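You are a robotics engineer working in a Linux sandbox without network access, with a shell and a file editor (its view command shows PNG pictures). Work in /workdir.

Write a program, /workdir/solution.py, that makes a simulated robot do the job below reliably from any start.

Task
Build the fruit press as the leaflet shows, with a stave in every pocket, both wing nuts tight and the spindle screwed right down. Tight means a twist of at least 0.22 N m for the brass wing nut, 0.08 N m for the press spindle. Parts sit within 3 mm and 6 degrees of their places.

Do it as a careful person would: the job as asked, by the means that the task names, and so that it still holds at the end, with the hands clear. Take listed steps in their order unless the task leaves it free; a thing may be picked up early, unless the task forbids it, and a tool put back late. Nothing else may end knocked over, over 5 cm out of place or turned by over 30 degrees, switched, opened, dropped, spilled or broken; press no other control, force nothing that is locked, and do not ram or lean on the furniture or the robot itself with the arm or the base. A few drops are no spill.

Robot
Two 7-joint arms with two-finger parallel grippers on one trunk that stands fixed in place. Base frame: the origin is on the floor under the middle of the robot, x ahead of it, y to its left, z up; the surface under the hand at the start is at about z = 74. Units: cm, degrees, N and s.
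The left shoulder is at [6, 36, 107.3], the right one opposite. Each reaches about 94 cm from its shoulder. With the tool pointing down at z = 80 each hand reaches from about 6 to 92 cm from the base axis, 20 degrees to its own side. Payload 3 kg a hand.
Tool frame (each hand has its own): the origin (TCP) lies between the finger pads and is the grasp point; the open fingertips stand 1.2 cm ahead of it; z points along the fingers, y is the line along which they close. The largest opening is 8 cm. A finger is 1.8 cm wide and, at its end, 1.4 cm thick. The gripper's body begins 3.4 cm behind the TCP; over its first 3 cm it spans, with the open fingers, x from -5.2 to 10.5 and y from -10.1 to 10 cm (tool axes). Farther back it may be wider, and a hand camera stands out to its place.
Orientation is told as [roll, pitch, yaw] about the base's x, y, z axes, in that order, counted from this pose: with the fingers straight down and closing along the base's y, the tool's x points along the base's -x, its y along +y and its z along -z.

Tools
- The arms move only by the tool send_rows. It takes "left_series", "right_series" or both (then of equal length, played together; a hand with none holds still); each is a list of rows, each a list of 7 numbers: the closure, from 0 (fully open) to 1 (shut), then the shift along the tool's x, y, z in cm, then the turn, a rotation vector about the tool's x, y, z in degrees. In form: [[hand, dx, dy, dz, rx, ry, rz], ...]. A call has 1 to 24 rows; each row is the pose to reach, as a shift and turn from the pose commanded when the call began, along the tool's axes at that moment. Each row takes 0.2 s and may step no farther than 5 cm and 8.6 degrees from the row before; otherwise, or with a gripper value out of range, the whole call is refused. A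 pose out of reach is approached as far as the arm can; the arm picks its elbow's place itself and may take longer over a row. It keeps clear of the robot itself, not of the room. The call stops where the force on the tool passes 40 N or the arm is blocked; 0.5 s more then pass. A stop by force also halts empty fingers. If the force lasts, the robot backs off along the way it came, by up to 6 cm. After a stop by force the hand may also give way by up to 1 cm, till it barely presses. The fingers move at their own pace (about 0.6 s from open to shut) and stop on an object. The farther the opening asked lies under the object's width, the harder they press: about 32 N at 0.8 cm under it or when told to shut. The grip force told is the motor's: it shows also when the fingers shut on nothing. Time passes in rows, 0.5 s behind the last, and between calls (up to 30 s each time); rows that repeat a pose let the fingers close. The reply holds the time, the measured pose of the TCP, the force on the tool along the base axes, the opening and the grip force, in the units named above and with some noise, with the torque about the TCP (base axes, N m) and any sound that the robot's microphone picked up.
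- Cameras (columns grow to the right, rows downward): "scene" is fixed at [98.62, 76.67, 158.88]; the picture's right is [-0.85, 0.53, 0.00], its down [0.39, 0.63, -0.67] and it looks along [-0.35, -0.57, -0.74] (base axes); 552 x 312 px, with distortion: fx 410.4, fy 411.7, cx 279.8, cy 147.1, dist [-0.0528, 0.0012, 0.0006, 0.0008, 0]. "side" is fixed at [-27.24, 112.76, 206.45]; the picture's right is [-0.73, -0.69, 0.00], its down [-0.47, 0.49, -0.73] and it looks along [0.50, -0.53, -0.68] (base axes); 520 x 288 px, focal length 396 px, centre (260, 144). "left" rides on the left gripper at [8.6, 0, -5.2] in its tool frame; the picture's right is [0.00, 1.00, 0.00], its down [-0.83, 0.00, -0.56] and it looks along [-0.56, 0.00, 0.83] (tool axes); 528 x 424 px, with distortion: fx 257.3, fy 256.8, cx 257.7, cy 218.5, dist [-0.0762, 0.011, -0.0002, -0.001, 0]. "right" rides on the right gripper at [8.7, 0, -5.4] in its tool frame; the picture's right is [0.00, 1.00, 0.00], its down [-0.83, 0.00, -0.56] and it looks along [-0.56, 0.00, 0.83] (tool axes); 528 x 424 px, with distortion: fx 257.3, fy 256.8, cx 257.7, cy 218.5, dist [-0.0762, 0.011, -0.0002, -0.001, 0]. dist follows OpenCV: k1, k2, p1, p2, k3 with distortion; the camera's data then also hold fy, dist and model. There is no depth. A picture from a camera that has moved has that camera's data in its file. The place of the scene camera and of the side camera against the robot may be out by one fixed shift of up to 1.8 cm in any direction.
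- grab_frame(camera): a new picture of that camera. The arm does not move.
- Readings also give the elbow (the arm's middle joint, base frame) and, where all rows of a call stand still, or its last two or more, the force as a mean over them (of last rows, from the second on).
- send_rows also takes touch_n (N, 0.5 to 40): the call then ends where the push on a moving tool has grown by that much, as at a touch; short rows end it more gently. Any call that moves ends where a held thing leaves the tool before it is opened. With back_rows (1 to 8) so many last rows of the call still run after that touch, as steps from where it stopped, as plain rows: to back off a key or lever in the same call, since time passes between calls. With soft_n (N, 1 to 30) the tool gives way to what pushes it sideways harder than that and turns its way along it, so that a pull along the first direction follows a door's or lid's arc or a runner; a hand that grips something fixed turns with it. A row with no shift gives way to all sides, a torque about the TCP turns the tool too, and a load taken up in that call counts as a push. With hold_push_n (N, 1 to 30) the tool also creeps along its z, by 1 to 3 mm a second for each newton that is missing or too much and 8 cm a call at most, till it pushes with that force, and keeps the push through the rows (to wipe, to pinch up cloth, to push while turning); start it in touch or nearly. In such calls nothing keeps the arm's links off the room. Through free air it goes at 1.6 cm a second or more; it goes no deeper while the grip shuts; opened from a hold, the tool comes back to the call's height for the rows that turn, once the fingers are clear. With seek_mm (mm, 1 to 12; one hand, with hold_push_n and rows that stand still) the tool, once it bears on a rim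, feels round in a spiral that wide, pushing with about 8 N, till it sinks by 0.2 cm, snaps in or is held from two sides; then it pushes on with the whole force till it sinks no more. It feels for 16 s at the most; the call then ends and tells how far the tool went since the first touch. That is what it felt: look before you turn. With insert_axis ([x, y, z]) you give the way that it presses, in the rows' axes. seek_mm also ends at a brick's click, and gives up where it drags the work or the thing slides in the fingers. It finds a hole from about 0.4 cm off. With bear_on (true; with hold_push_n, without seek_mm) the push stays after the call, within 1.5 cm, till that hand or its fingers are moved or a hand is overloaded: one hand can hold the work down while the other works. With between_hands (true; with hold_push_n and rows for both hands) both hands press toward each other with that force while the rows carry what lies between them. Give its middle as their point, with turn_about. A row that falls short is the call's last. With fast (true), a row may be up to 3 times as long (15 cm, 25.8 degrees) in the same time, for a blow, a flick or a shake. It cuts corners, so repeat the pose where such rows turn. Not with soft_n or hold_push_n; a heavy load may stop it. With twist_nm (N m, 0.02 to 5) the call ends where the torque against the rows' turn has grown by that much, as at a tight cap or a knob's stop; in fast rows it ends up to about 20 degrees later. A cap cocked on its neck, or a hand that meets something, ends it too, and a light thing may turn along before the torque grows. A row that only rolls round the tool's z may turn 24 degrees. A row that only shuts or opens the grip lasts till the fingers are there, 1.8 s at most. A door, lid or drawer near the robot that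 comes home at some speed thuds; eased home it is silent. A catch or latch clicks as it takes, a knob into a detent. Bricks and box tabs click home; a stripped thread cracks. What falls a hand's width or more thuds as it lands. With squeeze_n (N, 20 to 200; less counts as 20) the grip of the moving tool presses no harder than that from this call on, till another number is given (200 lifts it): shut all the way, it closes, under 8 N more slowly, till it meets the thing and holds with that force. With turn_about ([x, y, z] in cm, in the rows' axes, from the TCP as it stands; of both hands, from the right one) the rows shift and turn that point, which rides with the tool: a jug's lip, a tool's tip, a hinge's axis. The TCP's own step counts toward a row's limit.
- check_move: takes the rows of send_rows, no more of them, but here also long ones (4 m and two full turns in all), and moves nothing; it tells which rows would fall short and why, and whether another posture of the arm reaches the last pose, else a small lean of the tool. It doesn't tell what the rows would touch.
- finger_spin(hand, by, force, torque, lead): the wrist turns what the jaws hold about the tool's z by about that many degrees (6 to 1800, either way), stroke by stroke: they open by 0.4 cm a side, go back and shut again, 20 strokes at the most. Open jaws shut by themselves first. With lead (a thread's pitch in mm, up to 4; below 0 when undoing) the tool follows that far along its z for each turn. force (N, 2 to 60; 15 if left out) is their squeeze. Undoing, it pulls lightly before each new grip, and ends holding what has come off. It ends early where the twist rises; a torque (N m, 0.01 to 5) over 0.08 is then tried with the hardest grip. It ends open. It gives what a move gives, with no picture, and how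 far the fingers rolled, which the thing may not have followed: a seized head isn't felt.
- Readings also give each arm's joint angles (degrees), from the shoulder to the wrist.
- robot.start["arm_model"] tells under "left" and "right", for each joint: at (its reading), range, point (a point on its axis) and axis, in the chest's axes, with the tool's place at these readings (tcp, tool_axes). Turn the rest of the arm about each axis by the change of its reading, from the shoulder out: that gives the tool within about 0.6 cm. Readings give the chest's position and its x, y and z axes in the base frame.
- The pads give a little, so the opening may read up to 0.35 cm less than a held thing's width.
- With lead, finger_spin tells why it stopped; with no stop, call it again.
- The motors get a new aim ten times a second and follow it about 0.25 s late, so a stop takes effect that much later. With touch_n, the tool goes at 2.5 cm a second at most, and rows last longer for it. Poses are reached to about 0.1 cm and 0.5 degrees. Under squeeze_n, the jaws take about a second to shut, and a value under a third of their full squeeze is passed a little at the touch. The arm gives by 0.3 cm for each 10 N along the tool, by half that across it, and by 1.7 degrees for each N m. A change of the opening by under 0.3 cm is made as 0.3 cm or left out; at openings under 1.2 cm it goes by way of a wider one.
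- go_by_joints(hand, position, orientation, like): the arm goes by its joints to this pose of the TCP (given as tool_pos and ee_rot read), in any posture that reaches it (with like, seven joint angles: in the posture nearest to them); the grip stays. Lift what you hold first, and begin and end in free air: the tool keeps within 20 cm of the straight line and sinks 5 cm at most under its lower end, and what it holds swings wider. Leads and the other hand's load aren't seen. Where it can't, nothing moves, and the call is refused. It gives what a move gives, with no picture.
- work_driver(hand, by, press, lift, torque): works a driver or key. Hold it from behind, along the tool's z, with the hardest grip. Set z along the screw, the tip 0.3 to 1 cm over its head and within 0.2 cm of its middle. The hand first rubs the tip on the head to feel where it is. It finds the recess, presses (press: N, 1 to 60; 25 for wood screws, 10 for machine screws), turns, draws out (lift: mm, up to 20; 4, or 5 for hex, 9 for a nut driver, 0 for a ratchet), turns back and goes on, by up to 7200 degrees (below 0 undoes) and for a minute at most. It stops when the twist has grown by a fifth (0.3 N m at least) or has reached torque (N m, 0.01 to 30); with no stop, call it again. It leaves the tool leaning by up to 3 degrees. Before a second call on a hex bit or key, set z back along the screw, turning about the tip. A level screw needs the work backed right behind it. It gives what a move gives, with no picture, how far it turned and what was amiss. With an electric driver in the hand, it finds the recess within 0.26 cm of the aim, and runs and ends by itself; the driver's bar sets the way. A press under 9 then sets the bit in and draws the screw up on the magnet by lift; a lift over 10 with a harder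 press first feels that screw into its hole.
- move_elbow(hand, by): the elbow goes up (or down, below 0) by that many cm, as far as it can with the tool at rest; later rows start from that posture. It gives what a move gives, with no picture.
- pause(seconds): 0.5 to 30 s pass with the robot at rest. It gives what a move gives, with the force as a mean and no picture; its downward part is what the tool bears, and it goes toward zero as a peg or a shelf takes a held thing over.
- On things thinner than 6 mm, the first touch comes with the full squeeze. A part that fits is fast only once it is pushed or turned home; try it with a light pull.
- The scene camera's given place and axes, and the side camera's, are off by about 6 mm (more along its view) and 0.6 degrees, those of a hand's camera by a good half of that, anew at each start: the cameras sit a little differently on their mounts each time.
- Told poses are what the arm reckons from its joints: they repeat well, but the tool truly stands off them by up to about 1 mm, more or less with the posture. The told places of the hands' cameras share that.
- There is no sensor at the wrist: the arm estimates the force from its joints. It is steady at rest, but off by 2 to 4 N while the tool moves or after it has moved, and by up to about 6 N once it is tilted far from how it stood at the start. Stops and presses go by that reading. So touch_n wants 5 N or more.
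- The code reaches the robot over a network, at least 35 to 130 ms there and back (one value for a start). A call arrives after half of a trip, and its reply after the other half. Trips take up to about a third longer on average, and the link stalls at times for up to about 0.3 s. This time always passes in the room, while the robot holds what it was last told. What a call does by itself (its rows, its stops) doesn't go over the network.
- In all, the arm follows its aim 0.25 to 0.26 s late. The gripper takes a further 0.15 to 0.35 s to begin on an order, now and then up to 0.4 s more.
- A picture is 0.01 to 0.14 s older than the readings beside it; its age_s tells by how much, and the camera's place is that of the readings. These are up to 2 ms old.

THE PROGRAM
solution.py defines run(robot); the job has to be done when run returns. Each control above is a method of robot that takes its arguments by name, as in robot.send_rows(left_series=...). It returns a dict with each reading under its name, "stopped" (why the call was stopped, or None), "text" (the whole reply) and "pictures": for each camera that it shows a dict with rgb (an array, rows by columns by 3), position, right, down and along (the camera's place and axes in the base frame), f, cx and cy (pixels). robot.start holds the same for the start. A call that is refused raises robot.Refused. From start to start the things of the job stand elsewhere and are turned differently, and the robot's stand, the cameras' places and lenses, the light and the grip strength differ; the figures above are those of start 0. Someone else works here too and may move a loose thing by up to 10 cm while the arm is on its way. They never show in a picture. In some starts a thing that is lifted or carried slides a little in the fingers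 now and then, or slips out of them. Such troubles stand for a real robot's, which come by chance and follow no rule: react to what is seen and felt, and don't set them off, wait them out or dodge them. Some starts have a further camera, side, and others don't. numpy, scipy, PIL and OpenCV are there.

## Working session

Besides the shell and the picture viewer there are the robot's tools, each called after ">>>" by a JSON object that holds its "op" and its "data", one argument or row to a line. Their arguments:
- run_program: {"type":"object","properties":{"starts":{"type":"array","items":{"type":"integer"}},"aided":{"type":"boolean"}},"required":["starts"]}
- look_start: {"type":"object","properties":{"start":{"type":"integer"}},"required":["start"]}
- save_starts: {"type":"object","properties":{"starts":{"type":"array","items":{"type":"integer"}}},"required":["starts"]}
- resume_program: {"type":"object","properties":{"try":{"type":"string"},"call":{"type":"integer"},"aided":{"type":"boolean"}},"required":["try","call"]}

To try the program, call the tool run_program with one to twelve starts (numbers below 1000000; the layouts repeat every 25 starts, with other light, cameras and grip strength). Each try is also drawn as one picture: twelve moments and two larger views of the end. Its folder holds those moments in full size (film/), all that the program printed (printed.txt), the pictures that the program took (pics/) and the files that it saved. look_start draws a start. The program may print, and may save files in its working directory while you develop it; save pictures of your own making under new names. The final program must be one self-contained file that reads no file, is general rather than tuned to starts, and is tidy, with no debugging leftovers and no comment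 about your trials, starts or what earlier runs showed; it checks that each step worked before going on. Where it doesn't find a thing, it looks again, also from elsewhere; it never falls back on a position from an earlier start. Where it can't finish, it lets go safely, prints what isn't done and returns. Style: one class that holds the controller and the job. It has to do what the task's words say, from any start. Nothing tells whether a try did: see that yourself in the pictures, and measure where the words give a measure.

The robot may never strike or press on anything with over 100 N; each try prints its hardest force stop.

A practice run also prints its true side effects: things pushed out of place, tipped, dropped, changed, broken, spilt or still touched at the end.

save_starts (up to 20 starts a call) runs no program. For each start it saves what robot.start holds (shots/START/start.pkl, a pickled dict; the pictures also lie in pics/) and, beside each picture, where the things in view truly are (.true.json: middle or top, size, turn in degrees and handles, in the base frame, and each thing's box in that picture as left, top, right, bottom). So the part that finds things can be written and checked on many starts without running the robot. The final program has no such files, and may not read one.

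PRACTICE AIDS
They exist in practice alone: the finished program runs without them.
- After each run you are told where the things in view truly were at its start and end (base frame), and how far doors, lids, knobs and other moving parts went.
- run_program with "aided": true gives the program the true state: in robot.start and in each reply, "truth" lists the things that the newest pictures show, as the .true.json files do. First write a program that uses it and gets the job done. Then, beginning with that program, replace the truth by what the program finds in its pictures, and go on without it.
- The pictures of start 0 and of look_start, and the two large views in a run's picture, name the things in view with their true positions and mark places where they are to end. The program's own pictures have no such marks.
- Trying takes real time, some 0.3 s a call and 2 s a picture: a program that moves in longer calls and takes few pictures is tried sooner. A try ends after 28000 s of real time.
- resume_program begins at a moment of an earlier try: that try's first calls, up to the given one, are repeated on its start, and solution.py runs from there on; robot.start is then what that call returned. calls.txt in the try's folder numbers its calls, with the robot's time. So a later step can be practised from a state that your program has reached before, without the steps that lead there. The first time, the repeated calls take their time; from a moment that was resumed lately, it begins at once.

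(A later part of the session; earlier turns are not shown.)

View /workdir/tmp/a.png

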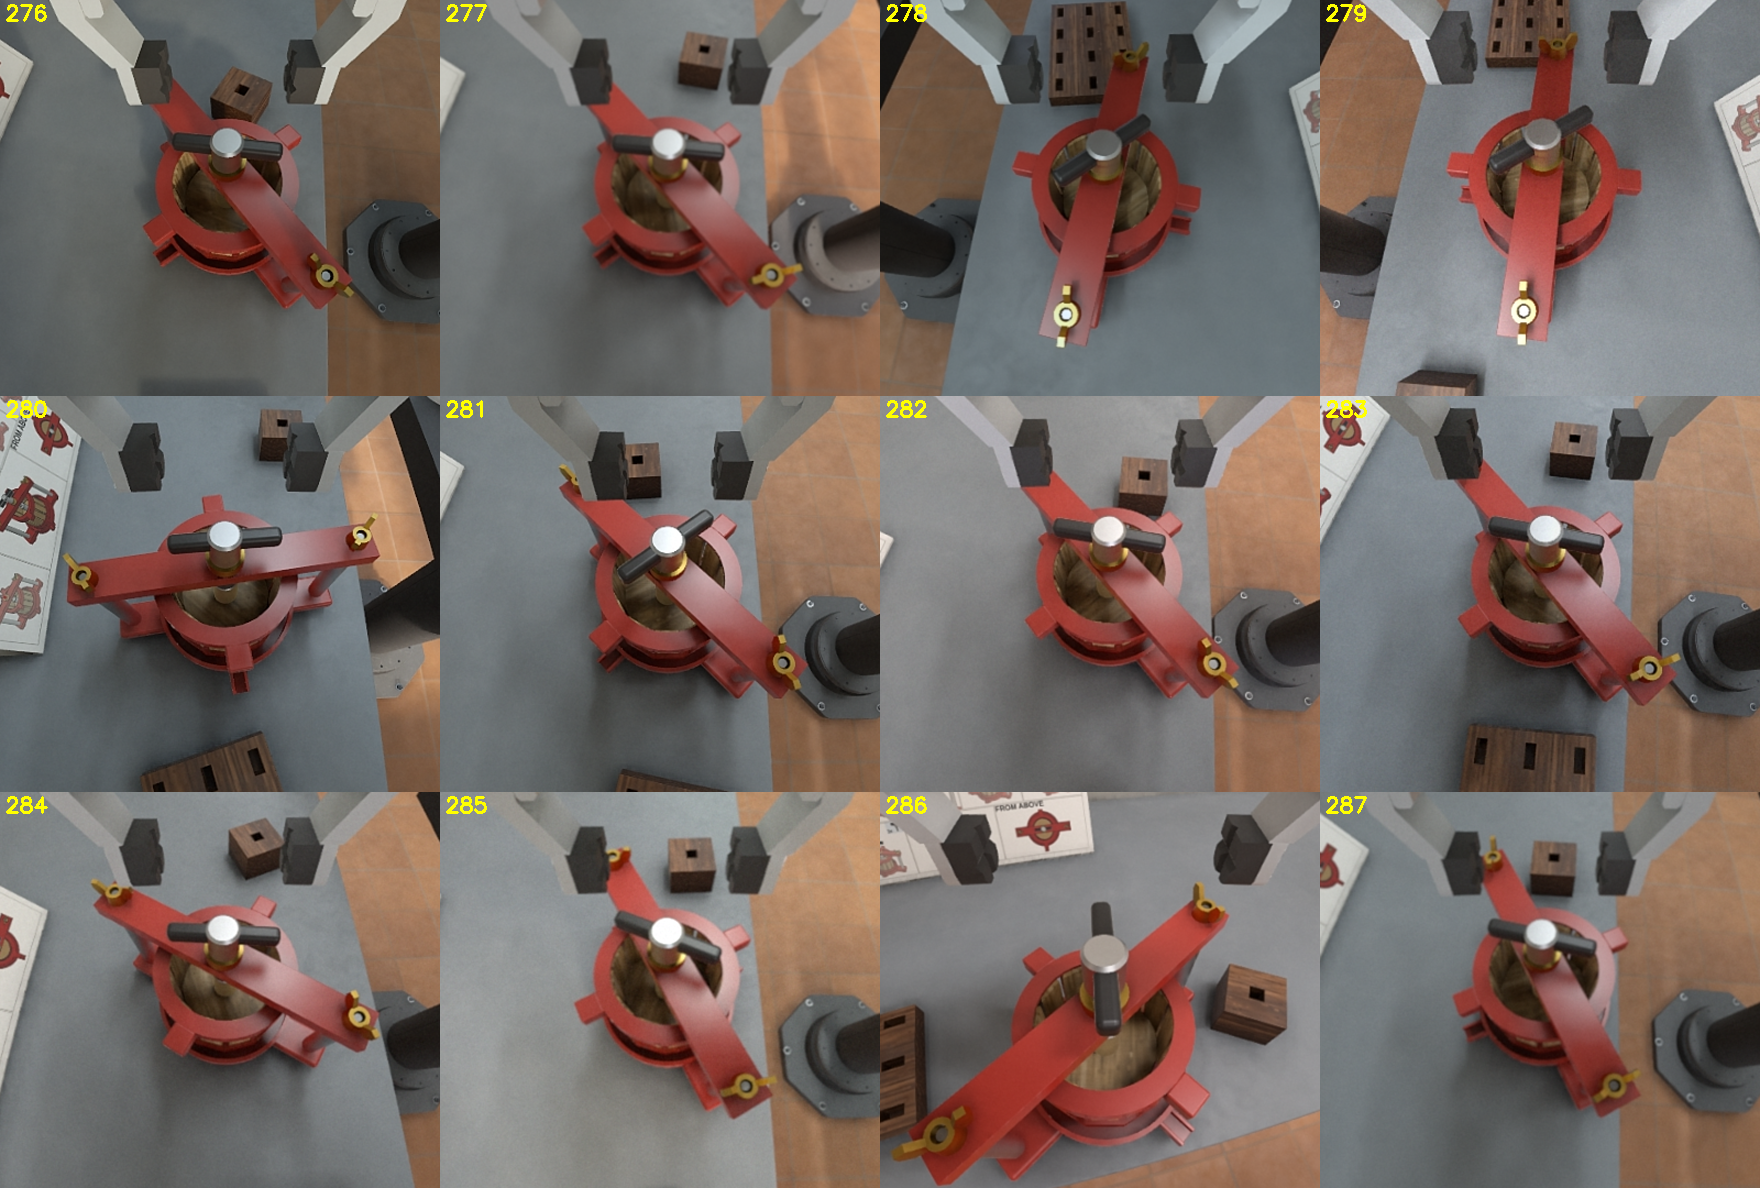

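View /workdir/tmp/b.png

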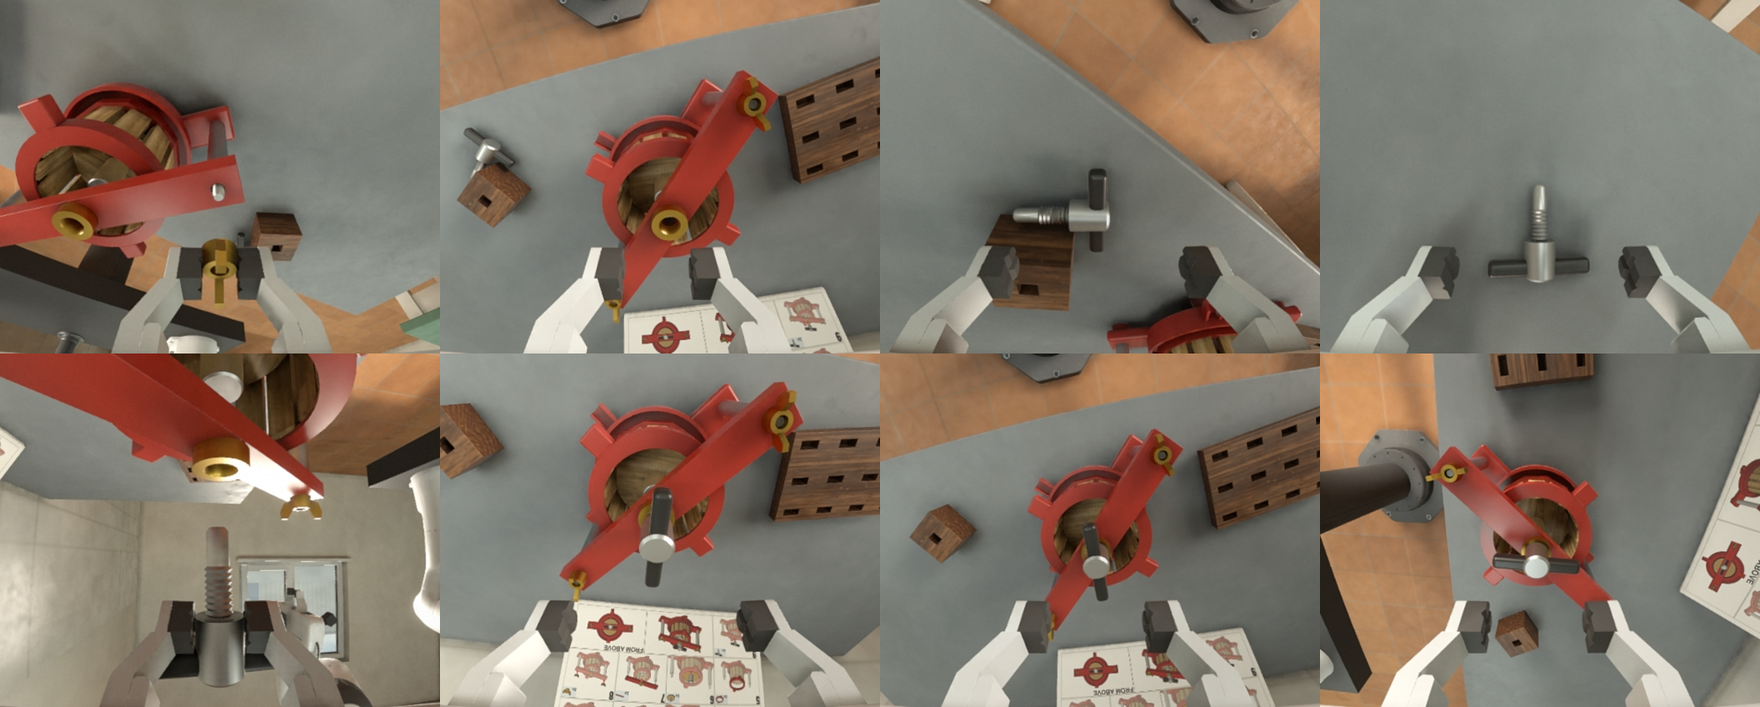

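>>> {"op": "run_program", "data": {
  "starts": [288]
}}

```text
start 288: the program ran to its end; ended at 1392 s after 830 calls; force stops 0; side effects: none; picture: runs/081_start288/film.png
truly, at the start (base frame, cm): press pan middle [65.4, 3.1, 81.7], turned 67.0 degrees; drain plate middle [86.2, -6.1, 75.3], turned 101.0 degrees; beech stave middle [62.0, 43.8, 79.0], turned -80.0 degrees; beech stave middle [63.0, 38.5, 79.0], turned -80.0 degrees; beech stave middle [63.9, 33.2, 79.0], turned -80.0 degrees; beech stave middle [64.8, 27.9, 79.0], turned -80.0 degrees; beech stave middle [66.9, 44.7, 79.0], turned -80.0 degrees; beech stave middle [67.9, 39.4, 79.0], turned -80.0 degrees; beech stave middle [68.8, 34.0, 79.0], turned -80.0 degrees; beech stave middle [69.8, 28.7, 79.0], turned -80.0 degrees; beech stave middle [71.9, 45.6, 79.0], turned -80.0 degrees; beech stave middle [72.8, 40.2, 79.0], turned -80.0 degrees; beech stave middle [73.7, 34.9, 79.0], turned -80.0 degrees; beech stave middle [74.7, 29.6, 79.0], turned -80.0 degrees; red hoop middle [83.4, -25.3, 74.8], turned 57.0 degrees; pressure plate middle [94.1, 38.0, 76.7], turned -101.0 degrees
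truly, at the end (base frame, cm): press pan middle [59.5, 2.2, 81.7], turned 80.0 degrees; beech stave middle [60.5, 7.2, 81.5], turned -25.0 degrees; beech stave middle [62.6, 5.4, 81.5], turned -55.0 degrees; beech stave middle [63.6, 2.9, 81.5], turned -85.0 degrees; beech stave middle [63.0, 0.1, 81.5], turned -115.0 degrees; beech stave middle [61.3, -1.9, 81.5], turned -145.0 degrees; beech stave middle [58.7, -2.8, 81.5], turned 4.0 degrees; beech stave middle [56.1, -2.3, 81.5], turned -25.0 degrees; beech stave middle [54.0, -0.6, 81.5], turned -55.0 degrees; beech stave middle [53.1, 1.9, 81.5], turned -85.0 degrees; beech stave middle [53.6, 4.6, 81.5], turned -115.0 degrees; beech stave middle [55.3, 6.7, 81.5], turned -145.0 degrees; beech stave middle [57.9, 7.6, 81.5], turned 5.0 degrees; red hoop middle [58.4, 2.4, 85.4], turned 80.0 degrees; pressure plate middle [58.3, 2.4, 82.3], turned -7.0 degrees; press crossbar middle [58.3, 2.5, 88.4], turned 79.0 degrees
The drain is in place.
The stave 1 is in place.
The stave 2 is in place.
The stave 3 is in place.
The stave 4 is in place.
The stave 5 is in place.
The stave 6 is in place.
The stave 7 is in place.
The stave 8 is in place.
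The stave 9 is in place.
The stave 10 is in place.
The stave 11 is in place.
The stave 12 is in place.
The hoop is in place.
The plate is in place.
The beam is in place.
The first nut holds a twist of 0.69 N m.
The first nut is in place.
The second nut holds a twist of 0.83 N m.
The second nut is in place.
The spindle holds a twist of 1.22 N m.
The spindle is in place.
The press is built.
```

```bash
cd /workdir && ls runs/079_start265/pics/*.png | xargs -n1 basename | tr '\n' ' '; echo; ls runs/081_start288/pics/*.png | xargs -n1 basename | tr '\n' ' '; python3 - <<'E'
from PIL import Image, ImageDraw
import glob
items=[]
for s in (276,277,282,283):
    fs=sorted(glob.glob(f'runs/080_start{s}/pics/*.png'),key=lambda f:int(f.split('/')[-1].split('_')[0]))
    items+= [(s,f) for f in fs[-3:-1]]
fs=sorted(glob.glob('runs/081_start288/pics/*.png'),key=lambda f:int(f.split('/')[-1].split('_')[0]))
items+=[(288,f) for f in (fs[len(fs)//3],fs[len(fs)//2],fs[-2],fs[-1])]
o=Image.new('RGB',(4*528,3*424))
for k,(s,f) in enumerate(items):
    i=Image.open(f).convert('RGB');ImageDraw.Draw(i).text((5,5),f'{s} {f.split("/")[-1]}',fill=(255,255,0));o.paste(i,((k%4)*528,(k//4)*424))
o.resize((1760,1060),Image.LANCZOS).save('tmp/b.png')
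E
```

```text
000_left.png 000_right.png 000_scene.png 000_side.png 005_right.png 008_right.png 013_left.png 017_left.png 022_right.png 026_right.png 030_right.png 033_right.png 037_right.png 042_left.png 064_left.png 068_left.png 072_left.png 076_left.png 079_left.png 083_left.png 086_left.png 090_left.png 093_left.png 101_right.png 104_right.png 108_right.png 111_right.png 115_right.png 118_right.png 124_right.png 128_right.png 131_right.png 134_right.png 138_right.png 141_right.png 144_right.png 148_right.png 153_left.png 164_left.png 173_left.png 177_left.png 186_left.png 198_left.png 202_left.png 211_left.png 223_left.png 226_left.png 236_left.png 246_left.png 249_left.png 259_left.png 267_left.png 270_left.png 281_left.png 290_left.png 293_left.png 302_left.png 314_left.png 317_left.png 327_left.png 338_left.png 347_left.png 350_left.png 359_left.png 371_left.png 374_left.png 383_left.png 392_left.png 395_left.png 404_left.png 416_left.png 419_left.png 429_left.png 438_left.png 441_left.png 450_left.png 460_left.png 467_right.png 477_right.png 484_right.png 490_left.png 500_left.png 508_left.png 512_right.png 523_right.png 530_right.png 533_right.png 544_right.png 628_right.png 640_right.png 743_left.png 747_right.png 762_right.png 771_right.png 785_left.png 884_left.png 887_left.png 
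000_left.png 000_right.png 000_scene.png 000_side.png 005_right.png 008_right.png 013_left.png 017_left.png 022_right.png 026_right.png 030_right.png 033_right.png 037_right.png 042_left.png 066_left.png 070_left.png 074_left.png 078_left.png 081_left.png 085_left.png 088_left.png 092_left.png 095_left.png 103_right.png 106_right.png 110_right.png 113_right.png 117_right.png 120_right.png 126_right.png 130_right.png 133_right.png 137_right.png 140_right.png 143_right.png 147_right.png 150_right.png 155_right.png 170_right.png 180_right.png 188_right.png 194_left.png 203_left.png 213_left.png 216_left.png 226_left.png 235_left.png 238_left.png 248_left.png 259_left.png 263_left.png 272_left.png 281_left.png 284_left.png 295_left.png 303_left.png 312_left.png 315_left.png 324_left.png 335_left.png 338_left.png 348_left.png 358_left.png 361_left.png 371_left.png 380_left.png 383_left.png 393_left.png 404_left.png 407_left.png 420_left.png 430_left.png 433_left.png 443_left.png 451_left.png 454_left.png 465_left.png 473_left.png 478_right.png 488_right.png 495_right.png 503_left.png 517_left.png 526_left.png 538_left.png 542_right.png 554_right.png 561_right.png 564_right.png 573_right.png 654_right.png 665_right.png 749_left.png 753_right.png 767_right.png 778_right.png 792_right.png 887_left.png 891_left.png 
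```

View /workdir/tmp/b.png

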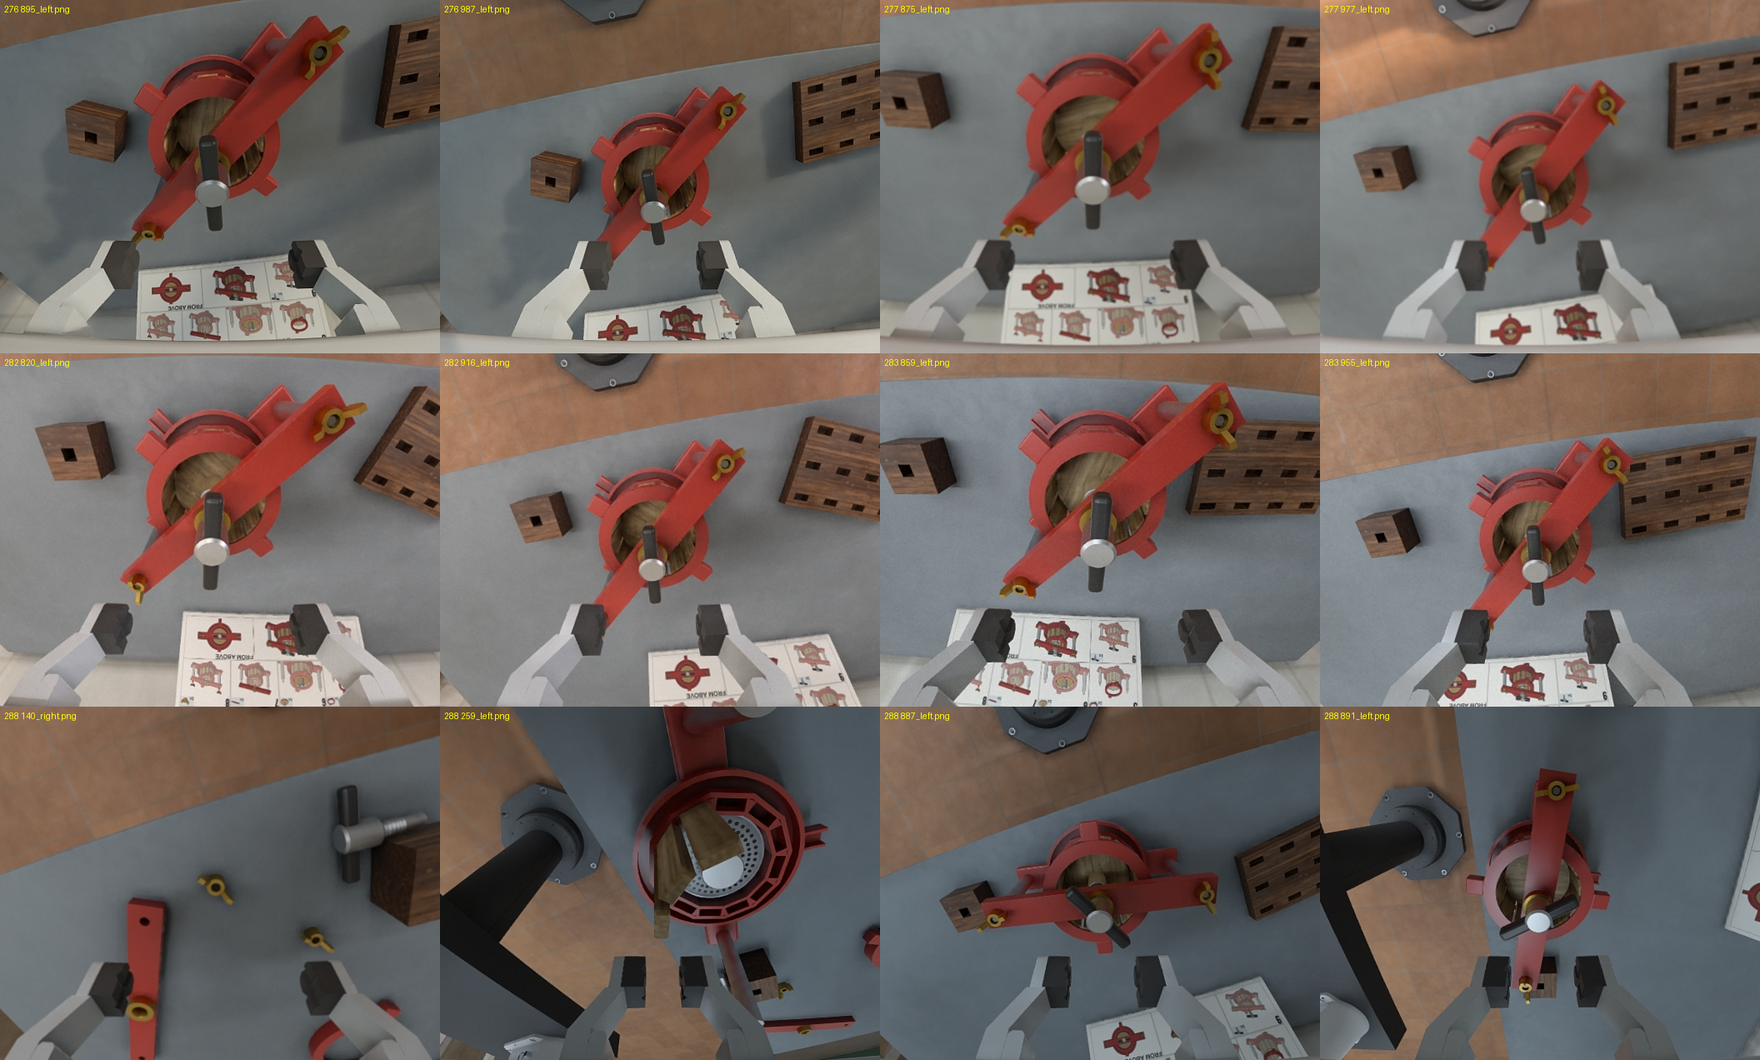

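View /workdir/runs/079_start265/film.png

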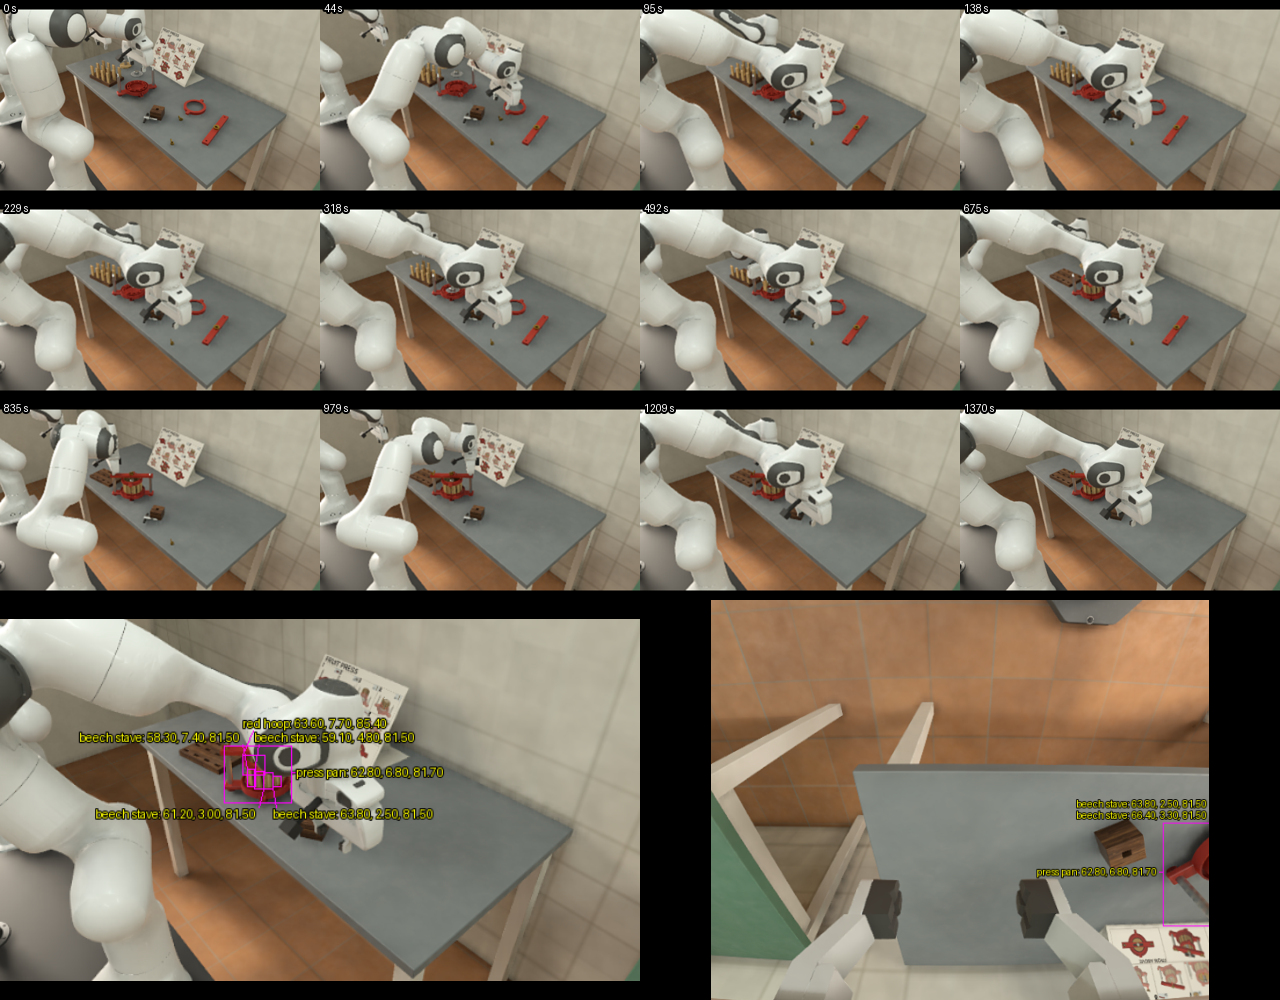

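```bash
cd /workdir && for d in runs/079_start* runs/080_start* runs/081_start*; do cmp -s $d/solution.py solution.py || echo "differs $d"; done; P="runs/079_start*/printed.txt runs/080_start*/printed.txt runs/081_start*/printed.txt"
echo built $(grep -l "The press is built" $P | wc -l)
echo slips $(cat $P | grep -c "slipped") in $(grep -l slipped $P | wc -l)
echo missed $(cat $P | grep -c "fingers missed"); echo moved $(cat $P | grep -c "not where it was seen")
cat $P | grep Trouble | grep -v "slipped\|missed\|not where"
cat $P | grep "nut holds" | awk '{print $(NF-2)}' | sort -n | sed -n '1p;$p'; cat $P | grep "spindle holds" | awk '{print $(NF-2)}' | sort -n | sed -n '1p;$p'
```

```text
built 25
slips 17 in 11
missed 4
moved 5
Trouble: the drain is not seen in its place.
Trouble: the hand met something above the hoop.
0.68
1.14
0.45
1.72
```

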